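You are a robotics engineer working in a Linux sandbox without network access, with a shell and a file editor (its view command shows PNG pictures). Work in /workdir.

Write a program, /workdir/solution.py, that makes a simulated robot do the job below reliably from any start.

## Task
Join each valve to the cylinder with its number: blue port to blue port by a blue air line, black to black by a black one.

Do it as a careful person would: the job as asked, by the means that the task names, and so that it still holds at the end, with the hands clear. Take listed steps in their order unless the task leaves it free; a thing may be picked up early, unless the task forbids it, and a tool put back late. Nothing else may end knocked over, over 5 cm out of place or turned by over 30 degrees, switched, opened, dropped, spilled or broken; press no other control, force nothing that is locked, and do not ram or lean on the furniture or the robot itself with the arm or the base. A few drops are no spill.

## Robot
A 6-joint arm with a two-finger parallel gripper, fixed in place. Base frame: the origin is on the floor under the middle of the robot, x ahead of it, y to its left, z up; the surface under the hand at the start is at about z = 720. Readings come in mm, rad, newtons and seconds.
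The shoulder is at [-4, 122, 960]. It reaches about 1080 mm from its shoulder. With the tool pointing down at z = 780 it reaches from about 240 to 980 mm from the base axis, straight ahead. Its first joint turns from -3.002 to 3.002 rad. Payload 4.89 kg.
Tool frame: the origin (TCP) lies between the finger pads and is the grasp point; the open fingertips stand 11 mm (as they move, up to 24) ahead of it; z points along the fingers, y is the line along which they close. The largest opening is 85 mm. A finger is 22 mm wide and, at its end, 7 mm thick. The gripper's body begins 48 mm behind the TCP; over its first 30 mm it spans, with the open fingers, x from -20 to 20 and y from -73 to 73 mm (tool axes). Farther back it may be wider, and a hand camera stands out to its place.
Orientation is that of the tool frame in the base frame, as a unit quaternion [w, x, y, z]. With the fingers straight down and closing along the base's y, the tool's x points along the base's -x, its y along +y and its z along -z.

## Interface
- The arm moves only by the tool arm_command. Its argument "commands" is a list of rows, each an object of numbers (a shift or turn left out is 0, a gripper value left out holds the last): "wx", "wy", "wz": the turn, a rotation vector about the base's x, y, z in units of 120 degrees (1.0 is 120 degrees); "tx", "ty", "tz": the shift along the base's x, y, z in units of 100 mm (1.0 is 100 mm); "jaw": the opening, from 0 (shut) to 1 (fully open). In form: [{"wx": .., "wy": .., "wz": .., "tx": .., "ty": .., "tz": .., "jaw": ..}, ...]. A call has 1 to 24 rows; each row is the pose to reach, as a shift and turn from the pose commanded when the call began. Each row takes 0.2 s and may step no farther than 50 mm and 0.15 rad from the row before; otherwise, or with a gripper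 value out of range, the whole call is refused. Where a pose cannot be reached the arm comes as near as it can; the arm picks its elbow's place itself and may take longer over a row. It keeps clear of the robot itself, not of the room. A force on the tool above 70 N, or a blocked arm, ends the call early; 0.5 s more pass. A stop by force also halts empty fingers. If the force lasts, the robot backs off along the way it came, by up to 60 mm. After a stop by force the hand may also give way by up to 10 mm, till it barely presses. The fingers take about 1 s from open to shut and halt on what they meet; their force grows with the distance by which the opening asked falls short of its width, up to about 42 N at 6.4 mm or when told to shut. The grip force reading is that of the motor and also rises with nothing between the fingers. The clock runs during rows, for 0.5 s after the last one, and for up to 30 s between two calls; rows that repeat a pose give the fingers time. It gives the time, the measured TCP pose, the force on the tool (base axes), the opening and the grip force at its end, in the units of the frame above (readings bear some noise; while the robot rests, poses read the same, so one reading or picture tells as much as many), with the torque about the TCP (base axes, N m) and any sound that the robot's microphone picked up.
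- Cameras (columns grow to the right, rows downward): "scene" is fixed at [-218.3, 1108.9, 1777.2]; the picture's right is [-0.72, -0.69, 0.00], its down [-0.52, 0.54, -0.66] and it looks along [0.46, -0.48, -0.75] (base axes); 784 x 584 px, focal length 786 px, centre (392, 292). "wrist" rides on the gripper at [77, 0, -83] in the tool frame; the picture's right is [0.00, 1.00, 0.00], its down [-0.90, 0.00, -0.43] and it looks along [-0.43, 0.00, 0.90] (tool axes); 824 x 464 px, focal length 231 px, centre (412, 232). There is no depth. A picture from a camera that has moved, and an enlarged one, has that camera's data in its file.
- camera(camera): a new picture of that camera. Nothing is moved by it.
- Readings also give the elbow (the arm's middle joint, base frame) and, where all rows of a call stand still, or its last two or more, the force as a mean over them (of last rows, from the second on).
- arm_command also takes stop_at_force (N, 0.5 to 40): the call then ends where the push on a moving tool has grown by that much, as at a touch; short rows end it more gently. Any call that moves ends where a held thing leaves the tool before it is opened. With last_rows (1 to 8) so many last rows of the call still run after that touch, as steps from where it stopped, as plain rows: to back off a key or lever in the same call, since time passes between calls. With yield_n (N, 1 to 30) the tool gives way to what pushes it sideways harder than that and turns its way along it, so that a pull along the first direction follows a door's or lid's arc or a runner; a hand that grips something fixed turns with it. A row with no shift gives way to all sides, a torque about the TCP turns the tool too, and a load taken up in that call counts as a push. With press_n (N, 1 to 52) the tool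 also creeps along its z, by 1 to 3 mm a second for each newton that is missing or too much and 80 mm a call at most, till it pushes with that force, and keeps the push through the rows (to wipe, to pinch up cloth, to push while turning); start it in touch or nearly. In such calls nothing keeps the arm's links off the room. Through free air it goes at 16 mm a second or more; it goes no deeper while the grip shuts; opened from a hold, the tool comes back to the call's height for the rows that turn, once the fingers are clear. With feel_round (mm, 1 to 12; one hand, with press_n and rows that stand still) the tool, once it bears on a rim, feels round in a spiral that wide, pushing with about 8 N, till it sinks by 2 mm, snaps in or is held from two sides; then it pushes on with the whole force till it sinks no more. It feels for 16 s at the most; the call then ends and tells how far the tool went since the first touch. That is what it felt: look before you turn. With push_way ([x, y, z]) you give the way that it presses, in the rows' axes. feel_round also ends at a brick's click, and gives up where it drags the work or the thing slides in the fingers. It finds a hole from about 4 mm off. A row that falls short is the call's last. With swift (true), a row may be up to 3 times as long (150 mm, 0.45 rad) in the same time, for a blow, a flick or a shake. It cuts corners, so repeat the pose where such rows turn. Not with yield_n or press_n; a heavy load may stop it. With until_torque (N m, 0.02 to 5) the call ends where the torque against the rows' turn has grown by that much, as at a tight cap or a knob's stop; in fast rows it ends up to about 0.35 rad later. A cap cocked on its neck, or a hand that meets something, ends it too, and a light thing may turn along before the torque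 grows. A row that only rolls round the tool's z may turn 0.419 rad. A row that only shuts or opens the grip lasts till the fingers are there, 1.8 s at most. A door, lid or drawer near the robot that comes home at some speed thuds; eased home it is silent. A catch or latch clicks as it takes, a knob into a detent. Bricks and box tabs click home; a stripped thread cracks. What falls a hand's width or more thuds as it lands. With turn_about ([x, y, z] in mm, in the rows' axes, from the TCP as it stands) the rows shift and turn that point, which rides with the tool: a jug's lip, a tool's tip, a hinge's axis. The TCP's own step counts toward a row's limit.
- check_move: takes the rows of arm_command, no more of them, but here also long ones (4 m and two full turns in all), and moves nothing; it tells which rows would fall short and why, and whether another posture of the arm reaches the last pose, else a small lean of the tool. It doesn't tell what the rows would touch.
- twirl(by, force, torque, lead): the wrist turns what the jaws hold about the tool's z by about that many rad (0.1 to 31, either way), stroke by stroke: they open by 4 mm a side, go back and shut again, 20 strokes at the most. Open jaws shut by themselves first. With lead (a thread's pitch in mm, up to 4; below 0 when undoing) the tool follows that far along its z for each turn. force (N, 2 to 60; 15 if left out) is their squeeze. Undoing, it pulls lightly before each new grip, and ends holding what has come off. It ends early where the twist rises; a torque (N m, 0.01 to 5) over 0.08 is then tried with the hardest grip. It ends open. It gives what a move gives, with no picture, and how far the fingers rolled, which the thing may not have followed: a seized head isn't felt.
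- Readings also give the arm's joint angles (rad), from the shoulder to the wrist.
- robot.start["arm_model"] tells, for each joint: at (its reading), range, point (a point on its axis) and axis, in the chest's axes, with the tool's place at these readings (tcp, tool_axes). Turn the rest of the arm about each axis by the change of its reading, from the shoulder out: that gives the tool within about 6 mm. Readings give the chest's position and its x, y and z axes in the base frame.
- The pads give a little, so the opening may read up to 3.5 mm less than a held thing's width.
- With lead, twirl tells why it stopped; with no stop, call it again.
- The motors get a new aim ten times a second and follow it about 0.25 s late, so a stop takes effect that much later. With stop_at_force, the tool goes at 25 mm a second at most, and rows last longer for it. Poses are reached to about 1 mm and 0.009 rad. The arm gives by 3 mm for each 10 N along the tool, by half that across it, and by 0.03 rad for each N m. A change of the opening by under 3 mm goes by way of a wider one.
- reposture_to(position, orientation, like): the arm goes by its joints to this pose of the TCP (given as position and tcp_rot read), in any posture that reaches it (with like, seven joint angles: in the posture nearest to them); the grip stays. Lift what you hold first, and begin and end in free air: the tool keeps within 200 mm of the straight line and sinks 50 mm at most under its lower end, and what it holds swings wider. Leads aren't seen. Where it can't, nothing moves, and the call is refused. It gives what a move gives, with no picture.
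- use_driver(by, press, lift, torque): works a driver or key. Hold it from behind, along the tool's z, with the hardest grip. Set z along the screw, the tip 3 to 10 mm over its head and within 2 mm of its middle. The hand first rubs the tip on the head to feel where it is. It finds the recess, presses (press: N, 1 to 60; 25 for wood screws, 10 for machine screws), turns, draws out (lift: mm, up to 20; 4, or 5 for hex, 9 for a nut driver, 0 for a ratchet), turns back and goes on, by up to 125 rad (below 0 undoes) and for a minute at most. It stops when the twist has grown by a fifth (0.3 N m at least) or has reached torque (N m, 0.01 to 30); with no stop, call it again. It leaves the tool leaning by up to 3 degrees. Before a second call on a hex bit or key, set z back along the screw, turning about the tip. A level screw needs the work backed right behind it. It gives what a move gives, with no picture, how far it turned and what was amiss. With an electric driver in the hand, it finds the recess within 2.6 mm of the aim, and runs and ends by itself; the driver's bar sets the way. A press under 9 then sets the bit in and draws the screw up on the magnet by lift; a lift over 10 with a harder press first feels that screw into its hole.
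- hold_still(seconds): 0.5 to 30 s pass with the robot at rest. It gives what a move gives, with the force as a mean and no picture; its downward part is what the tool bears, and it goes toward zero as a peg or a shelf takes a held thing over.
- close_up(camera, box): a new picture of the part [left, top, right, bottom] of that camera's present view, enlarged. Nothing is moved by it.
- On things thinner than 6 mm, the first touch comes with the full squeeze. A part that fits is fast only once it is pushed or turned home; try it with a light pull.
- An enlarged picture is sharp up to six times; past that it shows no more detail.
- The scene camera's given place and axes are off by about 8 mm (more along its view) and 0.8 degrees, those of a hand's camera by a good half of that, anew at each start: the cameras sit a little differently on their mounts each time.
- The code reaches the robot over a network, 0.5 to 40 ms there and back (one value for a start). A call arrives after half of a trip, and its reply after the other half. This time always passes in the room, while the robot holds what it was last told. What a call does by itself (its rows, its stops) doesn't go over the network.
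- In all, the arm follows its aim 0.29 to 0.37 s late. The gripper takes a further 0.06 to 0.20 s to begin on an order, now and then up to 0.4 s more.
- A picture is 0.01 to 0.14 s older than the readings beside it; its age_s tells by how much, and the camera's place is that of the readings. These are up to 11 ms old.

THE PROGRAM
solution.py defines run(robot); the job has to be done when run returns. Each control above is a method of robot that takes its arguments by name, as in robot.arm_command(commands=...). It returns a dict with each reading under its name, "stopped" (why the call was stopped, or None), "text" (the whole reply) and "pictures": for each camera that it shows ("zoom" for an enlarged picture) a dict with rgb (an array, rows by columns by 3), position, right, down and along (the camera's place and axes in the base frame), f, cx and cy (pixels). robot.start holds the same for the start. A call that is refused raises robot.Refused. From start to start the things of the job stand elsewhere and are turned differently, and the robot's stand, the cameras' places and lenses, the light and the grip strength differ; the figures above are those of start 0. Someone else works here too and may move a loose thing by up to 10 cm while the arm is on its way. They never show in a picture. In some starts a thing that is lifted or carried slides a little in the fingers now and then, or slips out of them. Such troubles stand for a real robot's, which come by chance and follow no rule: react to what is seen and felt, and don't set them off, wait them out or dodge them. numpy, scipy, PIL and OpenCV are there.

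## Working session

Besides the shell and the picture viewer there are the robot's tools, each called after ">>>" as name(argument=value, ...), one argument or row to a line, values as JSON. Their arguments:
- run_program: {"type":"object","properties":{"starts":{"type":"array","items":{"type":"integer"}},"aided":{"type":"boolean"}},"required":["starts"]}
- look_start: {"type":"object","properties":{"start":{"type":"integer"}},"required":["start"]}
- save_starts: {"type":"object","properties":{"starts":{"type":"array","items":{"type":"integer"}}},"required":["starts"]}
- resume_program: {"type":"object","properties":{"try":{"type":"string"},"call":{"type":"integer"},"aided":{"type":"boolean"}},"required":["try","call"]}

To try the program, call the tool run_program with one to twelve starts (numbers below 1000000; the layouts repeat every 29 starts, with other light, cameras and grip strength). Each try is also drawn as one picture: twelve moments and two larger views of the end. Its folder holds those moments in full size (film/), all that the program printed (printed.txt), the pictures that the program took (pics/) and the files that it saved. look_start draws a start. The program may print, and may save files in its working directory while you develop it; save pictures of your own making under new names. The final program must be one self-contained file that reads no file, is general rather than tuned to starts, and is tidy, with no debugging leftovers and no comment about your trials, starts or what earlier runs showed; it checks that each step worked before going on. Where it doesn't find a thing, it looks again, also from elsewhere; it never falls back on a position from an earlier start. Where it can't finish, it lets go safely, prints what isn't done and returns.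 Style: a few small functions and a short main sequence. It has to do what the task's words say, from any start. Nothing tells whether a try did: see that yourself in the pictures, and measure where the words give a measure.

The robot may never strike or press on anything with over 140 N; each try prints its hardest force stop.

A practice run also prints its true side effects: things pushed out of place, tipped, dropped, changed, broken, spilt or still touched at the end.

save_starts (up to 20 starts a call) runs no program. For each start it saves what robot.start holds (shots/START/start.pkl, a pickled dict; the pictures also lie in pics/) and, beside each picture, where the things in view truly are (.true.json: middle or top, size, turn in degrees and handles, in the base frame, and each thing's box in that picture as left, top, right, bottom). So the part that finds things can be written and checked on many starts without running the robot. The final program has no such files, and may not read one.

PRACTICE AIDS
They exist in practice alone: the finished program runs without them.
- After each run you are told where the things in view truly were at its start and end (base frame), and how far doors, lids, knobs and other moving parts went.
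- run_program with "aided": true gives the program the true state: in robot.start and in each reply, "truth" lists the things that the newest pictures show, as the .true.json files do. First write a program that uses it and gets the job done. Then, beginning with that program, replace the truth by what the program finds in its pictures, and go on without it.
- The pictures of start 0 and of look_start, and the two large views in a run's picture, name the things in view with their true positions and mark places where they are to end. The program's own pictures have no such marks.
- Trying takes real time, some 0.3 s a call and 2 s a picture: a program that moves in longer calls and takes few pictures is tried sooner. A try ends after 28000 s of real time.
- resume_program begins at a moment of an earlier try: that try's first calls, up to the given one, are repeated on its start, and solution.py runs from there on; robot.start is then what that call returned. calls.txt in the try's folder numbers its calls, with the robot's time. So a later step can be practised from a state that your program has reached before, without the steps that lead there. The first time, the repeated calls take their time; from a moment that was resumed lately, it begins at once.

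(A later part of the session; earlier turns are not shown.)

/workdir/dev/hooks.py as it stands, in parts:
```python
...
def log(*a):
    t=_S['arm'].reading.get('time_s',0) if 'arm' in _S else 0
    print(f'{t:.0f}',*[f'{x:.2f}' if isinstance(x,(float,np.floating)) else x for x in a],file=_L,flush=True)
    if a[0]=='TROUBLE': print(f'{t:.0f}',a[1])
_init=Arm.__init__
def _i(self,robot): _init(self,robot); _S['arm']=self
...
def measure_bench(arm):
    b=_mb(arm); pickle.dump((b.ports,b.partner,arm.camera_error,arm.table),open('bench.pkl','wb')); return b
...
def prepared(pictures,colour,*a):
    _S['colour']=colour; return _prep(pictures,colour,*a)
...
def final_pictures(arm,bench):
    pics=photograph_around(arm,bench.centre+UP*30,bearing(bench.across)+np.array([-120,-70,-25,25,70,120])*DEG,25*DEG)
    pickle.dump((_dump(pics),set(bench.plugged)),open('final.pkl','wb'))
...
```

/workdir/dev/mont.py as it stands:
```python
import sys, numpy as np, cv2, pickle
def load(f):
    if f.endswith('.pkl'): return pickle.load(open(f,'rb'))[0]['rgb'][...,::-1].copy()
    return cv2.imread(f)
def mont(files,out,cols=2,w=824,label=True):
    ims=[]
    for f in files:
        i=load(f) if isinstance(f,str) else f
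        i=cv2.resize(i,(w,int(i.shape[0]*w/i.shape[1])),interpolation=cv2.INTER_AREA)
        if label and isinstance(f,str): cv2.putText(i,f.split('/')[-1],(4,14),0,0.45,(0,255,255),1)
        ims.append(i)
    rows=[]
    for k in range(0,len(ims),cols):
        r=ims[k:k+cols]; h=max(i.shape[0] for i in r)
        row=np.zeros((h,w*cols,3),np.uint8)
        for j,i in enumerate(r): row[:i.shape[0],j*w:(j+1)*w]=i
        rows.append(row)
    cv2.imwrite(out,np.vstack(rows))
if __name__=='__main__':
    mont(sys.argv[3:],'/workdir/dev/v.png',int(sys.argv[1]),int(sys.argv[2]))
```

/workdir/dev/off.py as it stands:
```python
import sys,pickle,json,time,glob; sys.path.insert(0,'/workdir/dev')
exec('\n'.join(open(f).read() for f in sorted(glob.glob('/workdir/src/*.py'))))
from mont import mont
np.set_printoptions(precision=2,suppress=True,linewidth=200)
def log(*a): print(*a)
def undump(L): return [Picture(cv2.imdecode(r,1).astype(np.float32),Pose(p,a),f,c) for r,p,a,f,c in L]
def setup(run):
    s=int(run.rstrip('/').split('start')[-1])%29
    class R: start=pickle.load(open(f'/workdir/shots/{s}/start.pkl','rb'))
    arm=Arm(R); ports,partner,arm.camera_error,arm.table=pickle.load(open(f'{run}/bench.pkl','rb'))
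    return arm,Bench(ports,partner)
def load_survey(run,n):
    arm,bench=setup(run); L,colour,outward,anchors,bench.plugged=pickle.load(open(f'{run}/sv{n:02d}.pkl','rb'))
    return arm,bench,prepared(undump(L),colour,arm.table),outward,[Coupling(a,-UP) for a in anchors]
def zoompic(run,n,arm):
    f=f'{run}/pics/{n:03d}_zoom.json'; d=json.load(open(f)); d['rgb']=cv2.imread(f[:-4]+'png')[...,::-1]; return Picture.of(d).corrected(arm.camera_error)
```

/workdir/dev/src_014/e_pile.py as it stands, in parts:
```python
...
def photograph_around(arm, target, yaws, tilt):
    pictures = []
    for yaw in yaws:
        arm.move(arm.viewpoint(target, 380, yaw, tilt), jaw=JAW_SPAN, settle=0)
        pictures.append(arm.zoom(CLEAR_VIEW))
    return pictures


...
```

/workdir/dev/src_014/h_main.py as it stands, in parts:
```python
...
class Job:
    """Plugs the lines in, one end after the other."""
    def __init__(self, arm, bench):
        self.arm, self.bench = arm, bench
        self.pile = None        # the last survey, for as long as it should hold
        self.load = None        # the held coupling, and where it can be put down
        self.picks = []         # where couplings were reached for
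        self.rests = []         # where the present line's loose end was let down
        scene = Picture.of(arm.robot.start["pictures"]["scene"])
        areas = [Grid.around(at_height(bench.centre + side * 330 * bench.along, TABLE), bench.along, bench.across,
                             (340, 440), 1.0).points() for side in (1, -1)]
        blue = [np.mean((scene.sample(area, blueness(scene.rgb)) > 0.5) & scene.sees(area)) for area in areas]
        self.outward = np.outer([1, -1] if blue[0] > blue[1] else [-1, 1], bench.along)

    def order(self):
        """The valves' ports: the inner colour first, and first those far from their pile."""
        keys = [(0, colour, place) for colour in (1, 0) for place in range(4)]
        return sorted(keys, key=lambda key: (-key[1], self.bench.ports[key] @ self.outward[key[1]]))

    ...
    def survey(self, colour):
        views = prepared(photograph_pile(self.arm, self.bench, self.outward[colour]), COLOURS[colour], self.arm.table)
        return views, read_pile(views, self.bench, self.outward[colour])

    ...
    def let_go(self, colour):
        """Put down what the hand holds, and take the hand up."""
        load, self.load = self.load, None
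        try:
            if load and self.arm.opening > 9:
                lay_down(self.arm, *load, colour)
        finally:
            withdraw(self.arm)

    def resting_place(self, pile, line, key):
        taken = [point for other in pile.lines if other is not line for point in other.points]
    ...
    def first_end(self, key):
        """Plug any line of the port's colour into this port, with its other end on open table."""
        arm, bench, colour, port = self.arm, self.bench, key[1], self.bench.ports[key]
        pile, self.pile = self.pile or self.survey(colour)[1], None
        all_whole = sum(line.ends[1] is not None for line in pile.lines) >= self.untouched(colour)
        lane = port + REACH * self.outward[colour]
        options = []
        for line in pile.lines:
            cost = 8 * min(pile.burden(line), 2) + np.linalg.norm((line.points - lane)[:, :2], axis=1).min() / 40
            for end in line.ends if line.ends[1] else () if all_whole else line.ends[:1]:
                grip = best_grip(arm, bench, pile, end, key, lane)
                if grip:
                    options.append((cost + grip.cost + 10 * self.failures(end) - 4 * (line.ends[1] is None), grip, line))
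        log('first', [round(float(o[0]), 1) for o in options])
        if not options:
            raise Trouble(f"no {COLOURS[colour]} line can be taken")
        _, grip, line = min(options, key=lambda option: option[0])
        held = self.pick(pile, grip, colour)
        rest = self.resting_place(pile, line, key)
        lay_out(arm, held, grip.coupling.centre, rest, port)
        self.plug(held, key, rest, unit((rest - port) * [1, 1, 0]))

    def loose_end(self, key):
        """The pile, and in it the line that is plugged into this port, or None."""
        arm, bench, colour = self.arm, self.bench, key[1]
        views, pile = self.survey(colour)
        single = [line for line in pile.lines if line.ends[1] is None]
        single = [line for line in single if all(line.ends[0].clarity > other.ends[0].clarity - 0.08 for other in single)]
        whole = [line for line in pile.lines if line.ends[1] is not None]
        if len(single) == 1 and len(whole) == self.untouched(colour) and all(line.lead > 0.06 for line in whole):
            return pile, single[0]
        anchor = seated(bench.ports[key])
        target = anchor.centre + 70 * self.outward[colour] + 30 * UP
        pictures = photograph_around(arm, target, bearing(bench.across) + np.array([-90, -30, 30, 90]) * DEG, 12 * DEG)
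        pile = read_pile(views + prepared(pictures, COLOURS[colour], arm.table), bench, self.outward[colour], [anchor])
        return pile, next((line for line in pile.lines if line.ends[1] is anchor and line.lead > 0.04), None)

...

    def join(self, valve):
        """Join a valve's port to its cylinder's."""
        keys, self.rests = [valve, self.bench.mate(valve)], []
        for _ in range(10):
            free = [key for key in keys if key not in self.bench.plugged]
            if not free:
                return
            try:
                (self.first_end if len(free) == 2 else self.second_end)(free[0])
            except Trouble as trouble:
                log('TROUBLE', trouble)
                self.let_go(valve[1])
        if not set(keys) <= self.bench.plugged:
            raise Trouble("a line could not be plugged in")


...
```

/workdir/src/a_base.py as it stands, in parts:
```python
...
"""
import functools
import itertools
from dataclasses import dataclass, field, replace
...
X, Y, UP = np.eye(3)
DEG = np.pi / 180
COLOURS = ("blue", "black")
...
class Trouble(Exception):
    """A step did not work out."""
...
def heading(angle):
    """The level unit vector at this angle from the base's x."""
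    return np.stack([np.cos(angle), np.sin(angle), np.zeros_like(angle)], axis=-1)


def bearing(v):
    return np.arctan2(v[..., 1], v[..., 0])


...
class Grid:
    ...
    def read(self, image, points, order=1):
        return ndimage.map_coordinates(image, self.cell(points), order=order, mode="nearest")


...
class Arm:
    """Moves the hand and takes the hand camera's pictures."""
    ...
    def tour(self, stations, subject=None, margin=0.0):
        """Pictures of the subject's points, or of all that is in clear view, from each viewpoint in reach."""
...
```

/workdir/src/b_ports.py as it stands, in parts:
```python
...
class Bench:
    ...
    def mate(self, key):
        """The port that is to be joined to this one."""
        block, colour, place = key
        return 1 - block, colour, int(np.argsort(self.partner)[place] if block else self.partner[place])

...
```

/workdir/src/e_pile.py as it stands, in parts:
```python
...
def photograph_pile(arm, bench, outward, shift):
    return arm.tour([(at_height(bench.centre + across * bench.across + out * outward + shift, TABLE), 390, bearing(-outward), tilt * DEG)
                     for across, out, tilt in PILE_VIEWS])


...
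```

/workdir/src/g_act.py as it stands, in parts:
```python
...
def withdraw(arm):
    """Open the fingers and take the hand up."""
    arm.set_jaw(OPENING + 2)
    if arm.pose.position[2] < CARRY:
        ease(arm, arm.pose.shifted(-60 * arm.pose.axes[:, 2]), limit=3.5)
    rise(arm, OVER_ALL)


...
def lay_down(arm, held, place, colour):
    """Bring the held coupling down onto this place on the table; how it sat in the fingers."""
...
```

```bash
cd /workdir && python3 - <<'E'
def sub(f,a,b):
    s=open(f).read(); assert s.count(a)==1,(f,a,s.count(a)); open(f,'w').write(s.replace(a,b))
f='src/h_main.py'
sub(f,'''        self.rests = []         # where the present line's loose end was let down
''','''        self.rests = []         # where the present line's loose end was let down
        self.setbacks = 0       # how often a step has failed with the present line
''')
sub(f,'''        views = prepared(photograph_pile(self.arm, self.bench, self.outward[colour]), COLOURS[colour], self.arm.table)
''','''        """The views of a pile and what they show. After each setback it is seen from other places."""
        shift = 50 * min(self.setbacks, 1) * heading(2.4 * self.setbacks)
        views = prepared(photograph_pile(self.arm, self.bench, self.outward[colour], shift), COLOURS[colour], self.arm.table)
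''')
sub(f,'''        try:
            if load and self.arm.opening > 9:
                lay_down(self.arm, *load, colour)
        finally:
            withdraw(self.arm)
''','''        if load and self.arm.opening > 9:
            with contextlib.suppress(Trouble):
                lay_down(self.arm, *load, colour)
        withdraw(self.arm)
''')
sub(f,'''        if not options:
            raise Trouble(f"no {COLOURS[colour]} line can be taken")
''','''        if not pile.lines:
            self.outward[colour] *= -1
        if not options:
            raise Trouble("no line was found that can be taken")
''')
sub(f,'''        pictures = photograph_around(arm, target, bearing(bench.across) + np.array([-90, -30, 30, 90]) * DEG, 12 * DEG)
''','''        pictures = arm.tour([(target, 380, bearing(bench.across) + yaw * DEG, 12 * DEG) for yaw in (-90, -30, 30, 90)])
''')
s=open(f).read(); a=s.index('    def join(self')
s=s[:a]+'''    def open_ports(self, valve):
        return [key for key in (valve, self.bench.mate(valve)) if key not in self.bench.plugged]

    def join(self, valve):
        """Join a valve's port to its cylinder's."""
        self.rests, self.setbacks = [], 0
        for _ in range(10):
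            free = self.open_ports(valve)
            if not free:
                return
            try:
                (self.first_end if len(free) == 2 else self.second_end)(free[0])
            except Trouble as trouble:
                log('TROUBLE', trouble)
                print(f"Trying again: {trouble}.")
                self.setbacks += 1
                self.let_go(valve[1])


def run(robot):
    arm = Arm(robot)
    job = Job(arm, measure_bench(arm))
    for valve in job.order():
        job.join(valve)
    final_pictures(arm, job.bench)
'''
open(f,'w').write(s)
sub('src/a_base.py','import functools\n','import contextlib\nimport functools\n')
sub('dev/hooks.py',"pics=photograph_around(arm,bench.centre+UP*30,bearing(bench.across)+np.array([-120,-70,-25,25,70,120])*DEG,25*DEG)",
"pics=arm.tour([(bench.centre+20*UP,340,bearing(bench.across)+y*DEG,-42*DEG) for y in (-145,-115,-75,-40,40,75,115,145)],bench.ports+15*UP,30)")
sub('dev/hooks.py',"    if a[0]=='TROUBLE': print(f'{t:.0f}',a[1])\n","")
E
./build.sh dev/hooks.py
```

```text
1470 solution.py
```

>>> run_program(
  starts=[7,9,15,22],
)

```text
start 7: the program ran to its end; ended at 1891 s after 686 calls; force stops 0; side effects: none; picture: runs/015_start7/film.png
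truly, at the start (base frame, mm): air line middle [378.0, 762.0, 723.0]; hose coupling middle [445.0, 661.0, 727.0], turned 45.0 degrees; hose coupling middle [477.0, 692.0, 727.0], turned -137.0 degrees; air line middle [270.0, 732.0, 723.0]; hose coupling middle [366.0, 658.0, 727.0], turned 64.0 degrees; hose coupling middle [386.0, 698.0, 727.0], turned -118.0 degrees; air line middle [222.0, 671.0, 723.0]; hose coupling middle [306.0, 585.0, 727.0], turned 56.0 degrees; hose coupling middle [332.0, 621.0, 727.0], turned -126.0 degrees; air line middle [443.0, 838.0, 723.0]; hose coupling middle [523.0, 748.0, 727.0], turned 53.0 degrees; hose coupling middle [551.0, 783.0, 727.0], turned -129.0 degrees; air line middle [646.0, 147.0, 717.0]; hose coupling middle [592.0, 256.0, 727.0], turned 14.0 degrees; hose coupling middle [636.0, 266.0, 727.0], turned 13.0 degrees; air line middle [860.0, 278.0, 723.0]
truly, at the end (base frame, mm): air line middle [590.0, 533.0, 811.0]; hose coupling middle [523.0, 435.0, 774.0], turned -129.0 degrees; hose coupling middle [552.0, 639.0, 780.0], turned -68.0 degrees; air line middle [595.0, 526.0, 802.0]; hose coupling middle [696.0, 495.0, 780.0], turned -123.0 degrees; hose coupling middle [492.0, 467.0, 774.0], turned -121.0 degrees; air line middle [610.0, 516.0, 804.0]; hose coupling middle [554.0, 405.0, 774.0], turned -44.0 degrees; hose coupling middle [648.0, 543.0, 780.0], turned 32.0 degrees; air line middle [534.0, 549.0, 881.0]; hose coupling middle [461.0, 498.0, 774.0], turned -131.0 degrees; hose coupling middle [599.0, 592.0, 780.0], turned -101.0 degrees; air line middle [608.0, 565.0, 796.0]; hose coupling middle [579.0, 667.0, 780.0], turned -7.0 degrees; hose coupling middle [552.0, 464.0, 774.0],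 turned 71.0 degrees; air line middle [619.0, 572.0, 793.0]
Trying again: the line is caught.
Trying again: the coupling does not go into its port.
Trying again: the coupling slipped out of the fingers.
Trying again: the fingers missed the coupling.
Trying again: the fingers missed the coupling.

start 9: the program ran to its end; ended at 2096 s after 740 calls; force stops 0; side effects: none; picture: runs/015_start9/film.png
truly, at the start (base frame, mm): air line middle [279.0, 697.0, 727.0]; hose coupling middle [294.0, 581.0, 727.0], turned 16.0 degrees; hose coupling middle [338.0, 591.0, 727.0], turned -168.0 degrees; air line middle [167.0, 770.0, 723.0]; hose coupling middle [257.0, 689.0, 727.0], turned 64.0 degrees; hose coupling middle [280.0, 727.0, 727.0], turned -122.0 degrees; air line middle [110.0, 610.0, 723.0]; hose coupling middle [203.0, 532.0, 727.0], turned 62.0 degrees; hose coupling middle [225.0, 571.0, 727.0], turned -120.0 degrees; air line middle [289.0, 786.0, 723.0]; hose coupling middle [368.0, 694.0, 727.0], turned 53.0 degrees; hose coupling middle [396.0, 729.0, 727.0], turned -130.0 degrees; air line middle [494.0, 153.0, 716.0]; hose coupling middle [454.0, 267.0, 727.0], turned 7.0 degrees; hose coupling middle [498.0, 272.0, 727.0], turned 7.0 degrees; air line middle [718.0, 400.0, 723.0]
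truly, at the end (base frame, mm): air line middle [356.0, 551.0, 776.0]; hose coupling middle [382.0, 436.0, 774.0], turned -141.0 degrees; hose coupling middle [409.0, 640.0, 780.0], turned -79.0 degrees; air line middle [455.0, 523.0, 802.0]; hose coupling middle [554.0, 495.0, 780.0], turned -128.0 degrees; hose coupling middle [351.0, 467.0, 775.0], turned -133.0 degrees; air line middle [464.0, 509.0, 784.0]; hose coupling middle [507.0, 543.0, 780.0], turned -80.0 degrees; hose coupling middle [413.0, 405.0, 774.0], turned -49.0 degrees; air line middle [417.0, 564.0, 802.0]; hose coupling middle [320.0, 498.0, 774.0], turned -129.0 degrees; hose coupling middle [459.0, 591.0, 780.0], turned -24.0 degrees; air line middle [475.0, 554.0, 792.0]; hose coupling middle [582.0, 523.0, 780.0], turned -105.0 degrees; hose coupling middle [379.0, 495.0, 774.0], turned 66.0 degrees; air line middle [542.0, 464.0, 803.0]
Trying again: the coupling slipped out of the fingers.
Trying again: the coupling slipped out of the fingers.
Trying again: the line is caught.
Trying again: the coupling does not go into its port.
Trying again: the coupling does not go into its port.

start 15: the program ran to its end; ended at 2232 s after 831 calls; force stops 0; side effects: none; picture: runs/015_start15/film.png
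truly, at the start (base frame, mm): air line middle [200.0, 642.0, 723.0]; hose coupling middle [249.0, 531.0, 727.0], turned 74.0 degrees; hose coupling middle [286.0, 557.0, 727.0], turned -147.0 degrees; air line middle [64.0, 673.0, 724.0]; hose coupling middle [173.0, 613.0, 727.0], turned -111.0 degrees; hose coupling middle [180.0, 658.0, 727.0], turned -114.0 degrees; air line middle [35.0, 645.0, 724.0]; hose coupling middle [107.0, 548.0, 727.0], turned -136.0 degrees; hose coupling middle [138.0, 580.0, 727.0], turned -6.0 degrees; air line middle [300.0, 850.0, 723.0]; hose coupling middle [306.0, 729.0, 727.0], turned 15.0 degrees; hose coupling middle [350.0, 740.0, 727.0], turned -167.0 degrees; air line middle [601.0, 181.0, 725.0]; hose coupling middle [482.0, 174.0, 727.0], turned 82.0 degrees; hose coupling middle [485.0, 216.0, 727.0], turned 75.0 degrees; air line middle [698.0, 306.0, 723.0]
truly, at the end (base frame, mm): air line middle [338.0, 542.0, 872.0]; hose coupling middle [284.0, 462.0, 774.0], turned -133.0 degrees; hose coupling middle [423.0, 556.0, 780.0], turned -92.0 degrees; air line middle [414.0, 488.0, 813.0]; hose coupling middle [315.0, 431.0, 774.0], turned 41.0 degrees; hose coupling middle [519.0, 460.0, 780.0], turned 9.0 degrees; air line middle [393.0, 506.0, 823.0]; hose coupling middle [346.0, 400.0, 774.0], turned -146.0 degrees; hose coupling middle [375.0, 604.0, 780.0], turned 0.0 degrees; air line middle [368.0, 469.0, 797.0]; hose coupling middle [378.0, 369.0, 774.0], turned -41.0 degrees; hose coupling middle [471.0, 508.0, 780.0], turned 100.0 degrees; air line middle [607.0, 285.0, 729.0]; hose coupling middle [609.0, 325.0, 736.0], turned -14.0 degrees; hose coupling middle [598.0, 317.0, 727.0], turned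 -137.0 degrees; air line middle [393.0, 495.0, 772.0]
Trying again: the coupling does not go into its port.
Trying again: the coupling does not go into its port.
Trying again: the coupling does not go into its port.
Trying again: the coupling slipped out of the fingers.
Trying again: no line was found that can be taken.
Trying again: no line was found that can be taken.
Trying again: no line was found that can be taken.
Trying again: no line was found that can be taken.
Trying again: no line was found that can be taken.

start 22: the program ran to its end; ended at 2371 s after 841 calls; force stops 0; side effects: none; picture: runs/015_start22/film.png
truly, at the start (base frame, mm): air line middle [311.0, 641.0, 726.0]; hose coupling middle [363.0, 538.0, 727.0], turned -140.0 degrees; hose coupling middle [399.0, 552.0, 727.0], turned -142.0 degrees; air line middle [271.0, 687.0, 726.0]; hose coupling middle [344.0, 592.0, 727.0], turned 43.0 degrees; hose coupling middle [373.0, 621.0, 727.0], turned 49.0 degrees; air line middle [231.0, 666.0, 724.0]; hose coupling middle [245.0, 545.0, 727.0], turned -164.0 degrees; hose coupling middle [284.0, 559.0, 727.0], turned -167.0 degrees; air line middle [453.0, 839.0, 723.0]; hose coupling middle [498.0, 727.0, 727.0], turned 34.0 degrees; hose coupling middle [536.0, 751.0, 727.0], turned -148.0 degrees; air line middle [656.0, 77.0, 721.0]; hose coupling middle [587.0, 180.0, 727.0], turned 28.0 degrees; hose coupling middle [628.0, 190.0, 727.0], turned 24.0 degrees; air line middle [775.0, 306.0, 723.0]
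truly, at the end (base frame, mm): air line middle [410.0, 512.0, 753.0]; hose coupling middle [509.0, 566.0, 771.0], turned 52.0 degrees; hose coupling middle [456.0, 431.0, 774.0], turned 35.0 degrees; air line middle [576.0, 488.0, 792.0]; hose coupling middle [613.0, 507.0, 780.0], turned -113.0 degrees; hose coupling middle [519.0, 369.0, 774.0], turned -19.0 degrees; air line middle [458.0, 517.0, 782.0]; hose coupling middle [488.0, 400.0, 774.0], turned -128.0 degrees; hose coupling middle [516.0, 604.0, 780.0], turned -158.0 degrees; air line middle [485.0, 530.0, 879.0]; hose coupling middle [426.0, 462.0, 774.0], turned -113.0 degrees; hose coupling middle [564.0, 556.0, 780.0], turned -99.0 degrees; air line middle [600.0, 477.0, 781.0]; hose coupling middle [485.0, 460.0, 774.0], turned 43.0 degrees; hose coupling middle [689.0, 487.0, 781.0], turned 69.0 degrees; air line middle [514.0, 575.0, 815.0]
Trying again: the coupling is no longer where it lay.
```

```bash
cd /workdir && for s in 22; do echo == $s; grep -v "scene\|hover\|grip \| hold" runs/015_start$s/log.txt | cut -c1-190; done
```

```text
== 22
38 survey 0 6s black (0.49,0.48 0.80/0.59 b0.6) (0.48,0.48 0.74/0.54 b0.0) (0.45,0.42 0.76/0.56 b0.0) (0.51,0.50 0.79/0.57 b0.4)
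38 first [6.3, 6.3, 0.7, 1.0, 2.5, 2.5, 9.1, 7.8]
38 take 32 0 24.00 True 0.00
54 rest [  50. -194.]
81 plug (0, 1, 3) -85 [ 0.7 -0.7 -0. ]
104 pressed [-0.  -0.3  0.7] snap  it sank and bears again, or is h [-1.9 -0.9  7.2] 
125 survey 1 5s black (0.49,0.49 0.78/0.57 b0.5) (0.51,0.52 0.78/0.58 b0.5) (0.44,0.47 0.74/0.54 b0.0) (0.50,- 0.73/0.00 b0.0)
125 second [  46.6 -242.6] 309.03 True
125 take 48 0 24.00 True 1.51
156 plug (1, 1, 2) 115 [0. 0. 0.]
176 pressed [-4.   1.1  0.8] snap  it sank and bears again, or is h [ 0.1 -0.3  7.7] 
187 first [5.8, 5.8, 8.0, 9.3, 2.1, 2.4]
187 take 32 0 24.00 True 0.00
204 rest [  58. -234.]
234 plug (0, 1, 2) -5 [ 0.7 -0.7 -0. ]
255 pressed [-0.1 -0.6  3.2] None  it sank and bears again, or is h [-0.3 -1.2  7.8] "time_s: 255.2\nposition: [470.2, 447.5, 790.0]\ntcp_rot: [0.287, -0.321, 0.897, 0.099]\ncontact_force: [
260 plug (0, 1, 2) -15 [-0.7 -0.7  0. ]
283 pressed [0.1 0.1 0.7] snap  it sank and bears again, or is h [-0.4  0.3  7.3] 
305 survey 2 4s black (0.48,0.48 0.78/0.58 b0.6) (0.49,0.49 0.77/0.57 b0.4) (0.49,- 0.76/0.00 b0.0)
305 second [  61.6 -262.7] 284.78 True
305 take 40 0 24.00 True 0.38
332 plug (1, 1, 0) 95 [0. 0. 0.]
352 pressed [ 5.6 -3.4  3.2] None  it sank and bears again, or is h [-0.3 -0.5  7.9] "time_s: 352.2\nposition: [715.6, 466.1, 796.3]\ntcp_rot: [-0.129, 0.858, -0.312, -0.386]\ncontact_force:
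357 plug (1, 1, 0) 55 [0.7 0.7 0. ]
375 pressed [-0.6  3.4  0.9] snap  it sank and bears again, or is h [-0.2 -0.8  7.8] 
386 first [6.7, 6.7, 8.1, 7.0]
386 take 32 0 24.00 True 0.00
400 rest [  58. -282.]
429 plug (0, 1, 1) -5 [ 0.7 -0.7 -0. ]
451 pressed [-0.2 -0.6  0.7] snap  it sank and bears again, or is h [-0.8 -0.8  7.3] 
474 survey 3 3s black (0.51,0.51 0.81/0.61 b0.0) (0.48,- 0.73/0.00 b0.0)
474 second [  30.8 -293.2] 272.97 True
474 take 32 0 24.00 True 0.00
507 plug (1, 1, 3) -65 [0. 0. 0.]
528 pressed [-1.   0.1  0.6] snap  it sank and bears again, or is h [-0.8 -0.3  6.7] 
539 first [3.8, 4.9]
539 take 32 0 24.00 True 0.35
550 rest [  58. -322.]
579 plug (0, 1, 0) -5 [ 0.7 -0.7 -0. ]
601 pressed [-0.2 -0.5  1.2] snap  it sank and bears again, or is h [-0.6 -0.7  6.5] 
624 survey 4 3s black (0.46,- 0.76/0.00 b0.0)
624 second [  33.8 -320.8] 256.36 True
624 take 32 0 24.00 True 0.00
654 plug (1, 1, 1) 125 [0. 0. 0.]
672 pressed [-0.3 -0.4  0.8] snap  it sank and bears again, or is h [-0.4 -0.1  6.6] 
693 survey 5 6s blue (0.56,0.53 0.78/0.28 b1.8) (0.47,0.46 0.80/0.00 b2.5) (0.48,0.48 0.84/0.64 b0.0) (0.49,0.49 0.71/0.00 b0.7)
693 first [15.0, 15.0, 17.2, 17.2, 12.2, 7.4, 6.3, 7.7]
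693 take 32 0 24.00 True 0.18
710 rest [122. 194.]
739 plug (0, 0, 0) 95 [-0.8  0.7 -0. ]
762 pressed [ 1.3 -1.   1.5] snap  it sank and bears again, or is h [-0.  -1.4  6.9] 
783 survey 6 5s blue (0.47,0.47 0.79/0.56 b0.0) (0.48,0.49 0.86/0.66 b0.0) (0.49,0.49 0.84/0.61 b1.0)
802 survey 7 7s blue (0.47,0.48 0.86/0.66 b0.0) (0.46,0.46 0.81/0.60 b0.6) (0.45,0.44 0.84/0.63 b1.4)
802 second None None False
802 rest [114. 218.]
802 rest [154. 162.]
855 plug (0, 0, 0) 95 [-0.7  0.7 -0. ]
879 pressed [ 1.4 -1.   1.4] snap  it sank and bears again, or is h [-0.4 -0.4  7. ] 
900 survey 8 5s blue (0.46,0.45 0.78/0.56 b0.0) (0.50,0.49 0.85/0.65 b0.0) (0.50,0.54 0.82/0.59 b1.7)
918 survey 9 7s blue (0.48,0.47 0.86/0.66 b0.0) (0.46,0.44 0.80/0.57 b0.8) (0.47,0.41 0.83/0.61 b1.2)
918 second None None False
918 rest [106. 202.]
918 rest [ 66. 218.]
968 plug (0, 0, 0) 95 [-0.7  0.7 -0. ]
992 pressed [ 0.8 -1.   1.9] snap  it sank and bears again, or is h [-0.7 -0.5  7.2] 
1012 survey 10 5s blue (0.55,0.47 0.83/0.60 b3.0) (0.49,0.49 0.83/0.60 b0.0) (0.50,0.51 0.87/0.67 b0.0) (0.49,- 0.72/0.00 b0.0)
1012 second [ 99.1 231.2] 297.20 True
1012 take 32 15 24.00 True 1.34
1042 plug (1, 0, 1) 95 [0. 0. 0.]
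1060 pressed [-0.2 -0.5  1.1] snap  it sank and bears again, or is h [-1.2 -0.6  7. ] 
1070 first [8.4, 8.4, 0.6, 0.6, 12.4, 8.7]
1070 take 32 0 24.00 True 0.00
1081 rest [114. 234.]
1108 plug (0, 0, 1) 5 [-0.7  0.7 -0. ]
1131 pressed [-0.2 -1.1  0.9] snap  it sank and bears again, or is h [-1.1 -0.5  7.4] 
1153 survey 11 4s blue (0.50,0.53 0.61/0.17 b0.1) (0.48,0.47 0.84/0.64 b0.0) (0.41,- 0.73/0.00 b2.0)
1153 second [163.4 245.4] 274.35 True
1153 take 48 0 24.00 True 1.51
1183 plug (1, 0, 3) -45 [0. 0. 0.]
1198 pressed [-0.9 -0.4  0.6] snap  it sank and bears again, or is h [-1.6  0.   6.6] 
1209 first [4.0, 4.2, 12.6, 9.0]
1209 take 40 0 17 True 2.62
1219 TROUBLE the coupling is no longer where it lay
1242 survey 12 3s blue (0.55,0.52 0.86/0.66 b0.0) (0.59,- 0.74/0.00 b0.0)
1242 first [12.6, 7.8, 7.2]
1242 take 105 0 24.00 False 6.48
1269 caged 0.68 [ 8.8 11.1  0. ] -34.98
1272 rest [ 98. 282.]
1304 plug (0, 0, 2) 5 [-0.7  0.7 -0. ]
1326 pressed [-0.4 -0.7  1.3] snap  it sank and bears again, or is h [-1.3 -0.8  7.5] 
1348 survey 13 2s blue (0.55,0.51 0.87/0.67 b0.0)
1362 survey 14 4s blue (0.48,0.51 0.88/0.68 b0.0)
1362 second None None False
1362 rest [ 50. 274.]
1362 rest [  2. 258.]
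1411 plug (0, 0, 2) 5 [-0.5  0.8 -0. ]
1432 pressed [-0.3 -0.8  0.8] snap  it sank and bears again, or is h [-0.9 -1.3  7.6] 
1454 survey 15 3s blue (0.55,0.52 0.87/0.67 b0.0)
1469 survey 16 4s blue (0.52,0.48 0.88/0.68 b0.0)
1469 second None None False
1469 rest [ 82. 242.]
1469 rest [ 42. 234.]
1517 plug (0, 0, 2) 5 [-0.6  0.8 -0. ]
1538 pressed [-0.5 -1.   1.2] snap  it sank and bears again, or is h [-0.9 -0.4  7.4] 
1560 survey 17 3s blue (0.56,0.52 0.86/0.66 b0.0)
1576 survey 18 5s blue (0.47,0.51 0.88/0.68 b0.0)
1576 second None None False
1576 rest [ 74. 274.]
1576 rest [106. 258.]
1625 plug (0, 0, 2) 5 [-0.6  0.8 -0. ]
1647 pressed [-0.6 -0.8  0.7] snap  it sank and bears again, or is h [ 0.3 -1.1  7. ] 
1671 survey 19 3s blue (0.53,0.52 0.86/0.66 b0.0)
1687 survey 20 5s blue (0.47,0.49 0.87/0.67 b0.0)
1687 second None None False
1687 rest [ 26. 266.]
1687 rest [ 58. 250.]
1737 plug (0, 0, 2) 15 [-0.5  0.9 -0. ]
1759 pressed [ 0.2 -0.3  0.8] snap  it sank and bears again, or is h [-0.2 -1.4  7.1] 
1780 survey 21 3s blue (0.55,0.53 0.86/0.66 b0.0)
1796 survey 22 4s blue (0.48,0.52 0.88/0.68 b0.0)
1796 second None None False
1796 rest [122. 218.]
1796 rest [ 90. 266.]
1842 plug (0, 0, 2) 15 [-0.8  0.6 -0. ]
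1862 pressed [-0.1 -0.9  0.9] snap  it sank and bears again, or is h [ 0.  -0.8  6.3] 
1884 survey 23 3s blue (0.53,0.52 0.86/0.66 b0.0)
1900 survey 24 4s blue (0.48,0.47 0.88/0.68 b0.0)
1900 second None None False
1900 rest [-38. 242.]
1900 rest [ 42. 258.]
1948 plug (0, 0, 2) 5 [-0.2  1.  -0. ]
1970 pressed [-0.1 -1.1  1.1] snap  it sank and bears again, or is h [-0.8  0.1  6.6] 
1993 survey 25 3s blue (0.55,0.51 0.84/0.64 b0.0)
2008 survey 26 4s blue (0.52,0.48 0.86/0.66 b0.0)
2008 second None None False
2008 rest [106. 234.]
2008 rest [ 74. 258.]
2055 plug (0, 0, 2) 5 [-0.7  0.7 -0. ]
2075 pressed [-0.  -0.3  0.9] snap  it sank and bears again, or is h [-0.3 -1.   6.8] 
2097 survey 27 3s blue (0.54,0.51 0.85/0.65 b0.0)
2113 survey 28 4s blue (0.51,0.49 0.87/0.67 b0.0)
2113 second None None False
2113 rest [ 82. 282.]
2113 rest [106. 274.]
2162 plug (0, 0, 2) 5 [-0.7  0.8 -0. ]
2184 pressed [ 0.1 -0.4  0.8] snap  it sank and bears again, or is h [-0.  -1.2  7.2] 
2208 survey 29 3s blue (0.50,0.48 0.85/0.65 b0.0)
2208 first [12.8, 9.2]
2208 take 48 15 24.00 True 2.71
2220 rest [ 98. 322.]
2253 plug (0, 0, 3) 15 [-0.7  0.7 -0. ]
2274 pressed [-0.3 -1.   1.1] snap  it sank and bears again, or is h [-0.6 -0.4  7.2] 
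2297 survey 30 3s blue (0.46,- 0.79/0.00 b0.0)
2297 second [ 72.  329.1] 264.77 True
2297 take 32 0 24.00 True 0.00
2327 plug (1, 0, 2) -95 [0. 0. 0.]
2345 pressed [ 0.  -0.2  0.4] snap  it sank and bears again, or is h [-0.6 -0.6  7.7] 
```

```bash
cd /workdir && r=runs/015_start22; python3 dev/mont.py 3 560 $r/sv05.jpg $r/sv06.jpg $r/sv08.jpg $r/sv13.jpg $r/sv15.jpg $r/sv17.jpg; cp dev/v.png dev/v1.png; ls $r/sc*; python3 dev/mont.py 3 560 $r/sc09.jpg $r/sc10.jpg $r/sc11.jpg $r/sc15.jpg $r/sc16.jpg $r/sc17.jpg
```

```text
runs/015_start22/sc01.jpg
runs/015_start22/sc02.jpg
runs/015_start22/sc03.jpg
runs/015_start22/sc04.jpg
runs/015_start22/sc05.jpg
runs/015_start22/sc06.jpg
runs/015_start22/sc07.jpg
runs/015_start22/sc08.jpg
runs/015_start22/sc09.jpg
runs/015_start22/sc10.jpg
runs/015_start22/sc11.jpg
runs/015_start22/sc12.jpg
runs/015_start22/sc13.jpg
runs/015_start22/sc14.jpg
runs/015_start22/sc15.jpg
runs/015_start22/sc16.jpg
runs/015_start22/sc17.jpg
runs/015_start22/sc18.jpg
runs/015_start22/sc19.jpg
runs/015_start22/sc20.jpg
runs/015_start22/sc21.jpg
runs/015_start22/sc22.jpg
runs/015_start22/sc23.jpg
runs/015_start22/sc24.jpg
runs/015_start22/sc25.jpg
```

View /workdir/dev/v1.png

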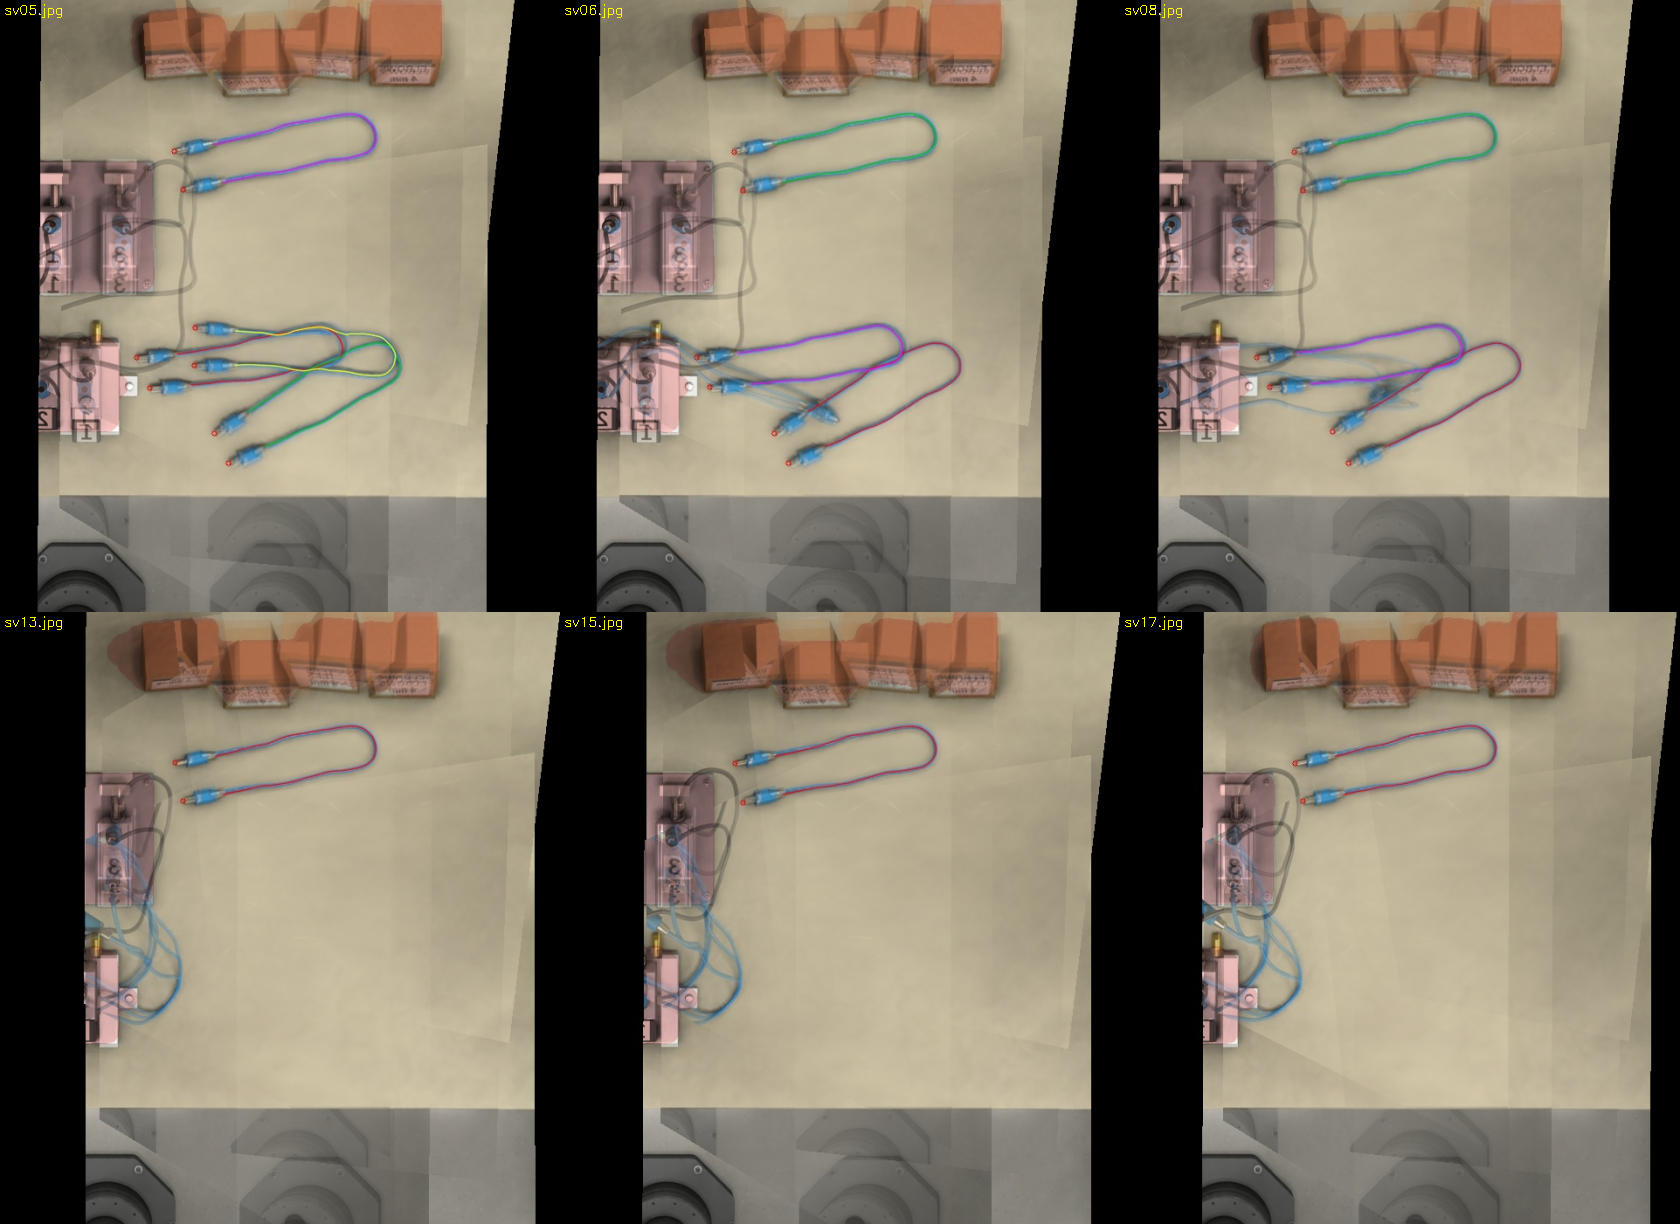

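View /workdir/dev/v.png

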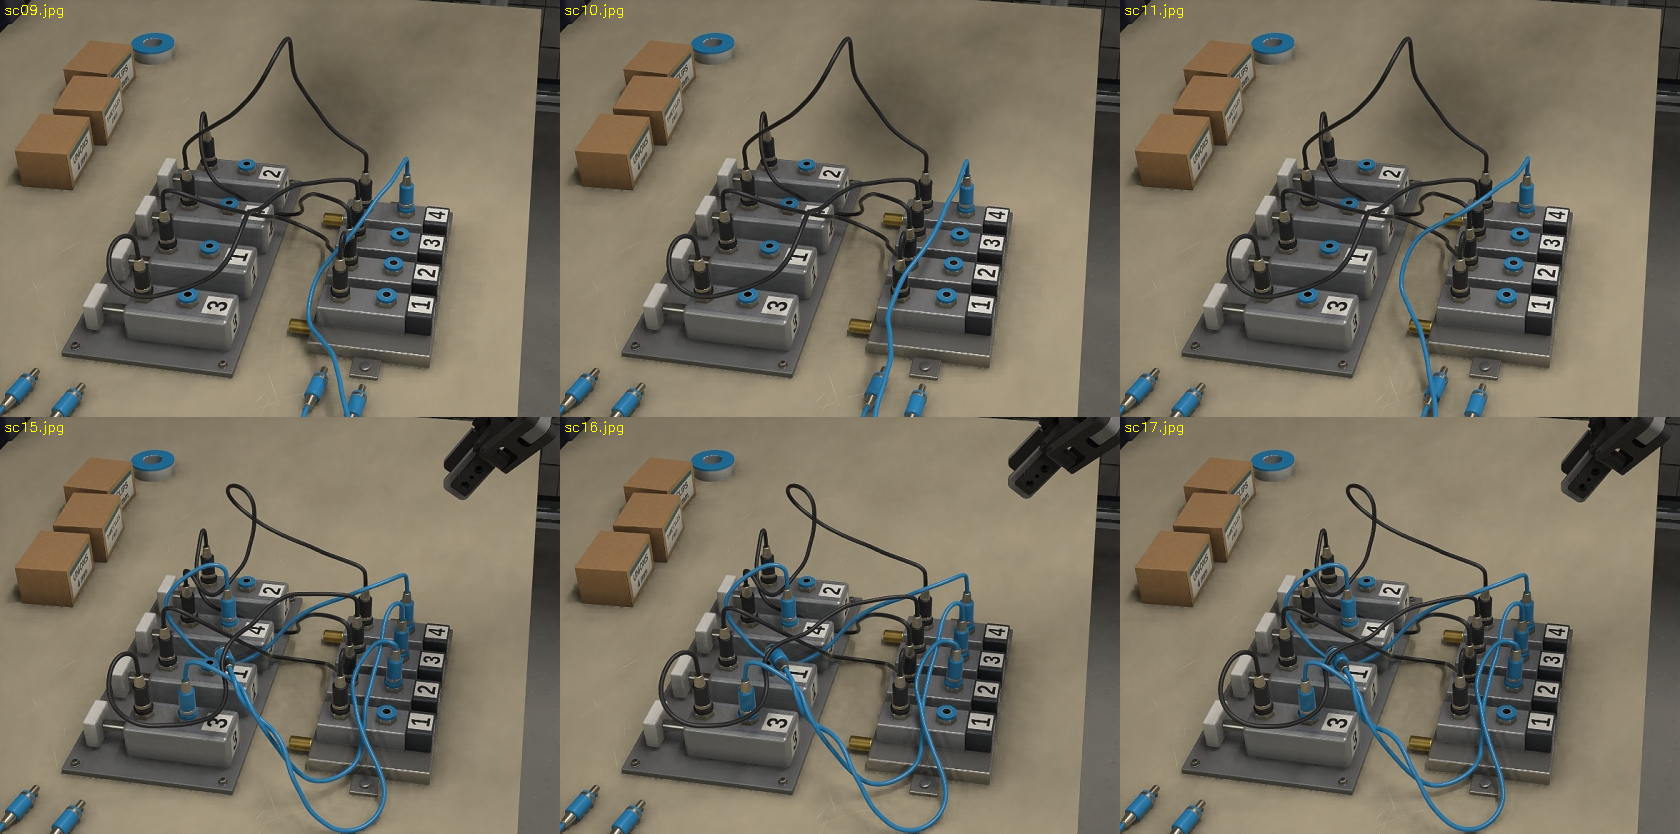

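```bash
cd /workdir && grep -n "scene" runs/015_start22/log.txt | tr '\n' ' '; awk '$1>1200 && $1<1440' runs/015_start22/log.txt | cut -c1-200
```

```text
11:115 scene 1 21:187 scene 2 35:294 scene 3 49:386 scene 4 59:462 scene 5 69:539 scene 6 79:612 scene 7 89:683 scene 8 100:772 scene 9 111:890 scene 10 122:1002 scene 11 132:1070 scene 12 142:1141 scene 13 152:1209 scene 14 171:1337 scene 15 182:1443 scene 16 193:1548 scene 17 204:1658 scene 18 215:1769 scene 19 226:1873 scene 20 237:1980 scene 21 248:2086 scene 22 259:2195 scene 23 270:2286 scene 24 280:2355 scene 25 1209 scene 14
1209 first [4.0, 4.2, 12.6, 9.0]
1209 take 40 0 17 True 2.62
1219 hover 0.18 15.03
1219 TROUBLE the coupling is no longer where it lay
1242 survey 12 3s blue (0.55,0.52 0.86/0.66 b0.0) (0.59,- 0.74/0.00 b0.0)
1242 first [12.6, 7.8, 7.2]
1242 take 105 0 24.00 False 6.48
1250 hover 0.68 1.13
1255 grip 13.40 [-0.1 -0.1  0.2]
1262 hold 0.37 [ 0.2 -0.3 -0.5] 102.73 -0.16 [ 4.6 -0.3 20.8] [ 0.3 -0.1  0.1]
1269 caged 0.68 [ 8.8 11.1  0. ] -34.98
1272 grip 13.70 [0.  0.1 0.5]
1272 hold 0.49 [-3.9  0.1 -5.4] 32.83 0.18 [-9.5  0.1 17.3] [0.  0.1 0.5]
1272 rest [ 98. 282.]
1304 plug (0, 0, 2) 5 [-0.7  0.7 -0. ]
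1314 hold 0.57 [ 0.4 -0.7 -1. ] 32.75 0.21 [-9.  -0.5 16.3] [ 0.4 -1.2 -0.2]
1320 hold 0.55 [ 0.2  0.3 -0.4] 32.55 0.20 [-8.9 -0.2 15.9] [-0.1  0.6 -0.6]
1326 pressed [-0.4 -0.7  1.3] snap  it sank and bears again, or is h [-1.3 -0.8  7.5] 
1337 scene 15
1348 survey 13 2s blue (0.55,0.51 0.87/0.67 b0.0)
1362 survey 14 4s blue (0.48,0.51 0.88/0.68 b0.0)
1362 second None None False
1362 rest [ 50. 274.]
1362 rest [  2. 258.]
1381 grip 13.50 [ 0.4 -0.1  0.3]
1411 plug (0, 0, 2) 5 [-0.5  0.8 -0. ]
1421 hold 0.53 [-0.3 -0.4 -1. ] 33.59 -0.09 [-6.6 -0.4 22.5] [ 0.4 -0.3 -0.3]
1427 hold 0.50 [-0.5 -0.2  0.8] 34.99 -0.03 [-7.1 -0.6 23.4] [1.  0.3 1.1]
1432 pressed [-0.3 -0.8  0.8] snap  it sank and bears again, or is h [-0.9 -1.3  7.6] 
```

```bash
cd /workdir && r=runs/015_start22; python3 dev/mont.py 4 450 $r/sv10.jpg $r/sv11.jpg $r/sv12.jpg $r/sv13.jpg $r/sc12.jpg $r/sc13.jpg $r/sc14.jpg $r/sc15.jpg; cp dev/v.png dev/v1.png; python3 - <<'E'
exec(open('/workdir/dev/off.py').read())
L,pl=pickle.load(open('runs/015_start22/final.pkl','rb'))
mont([np.ascontiguousarray(p.rgb[...,::-1].astype(np.uint8)) for p in undump(L)][:6],'/workdir/dev/v.png',2,824)
E
```

```text
(no output)
```

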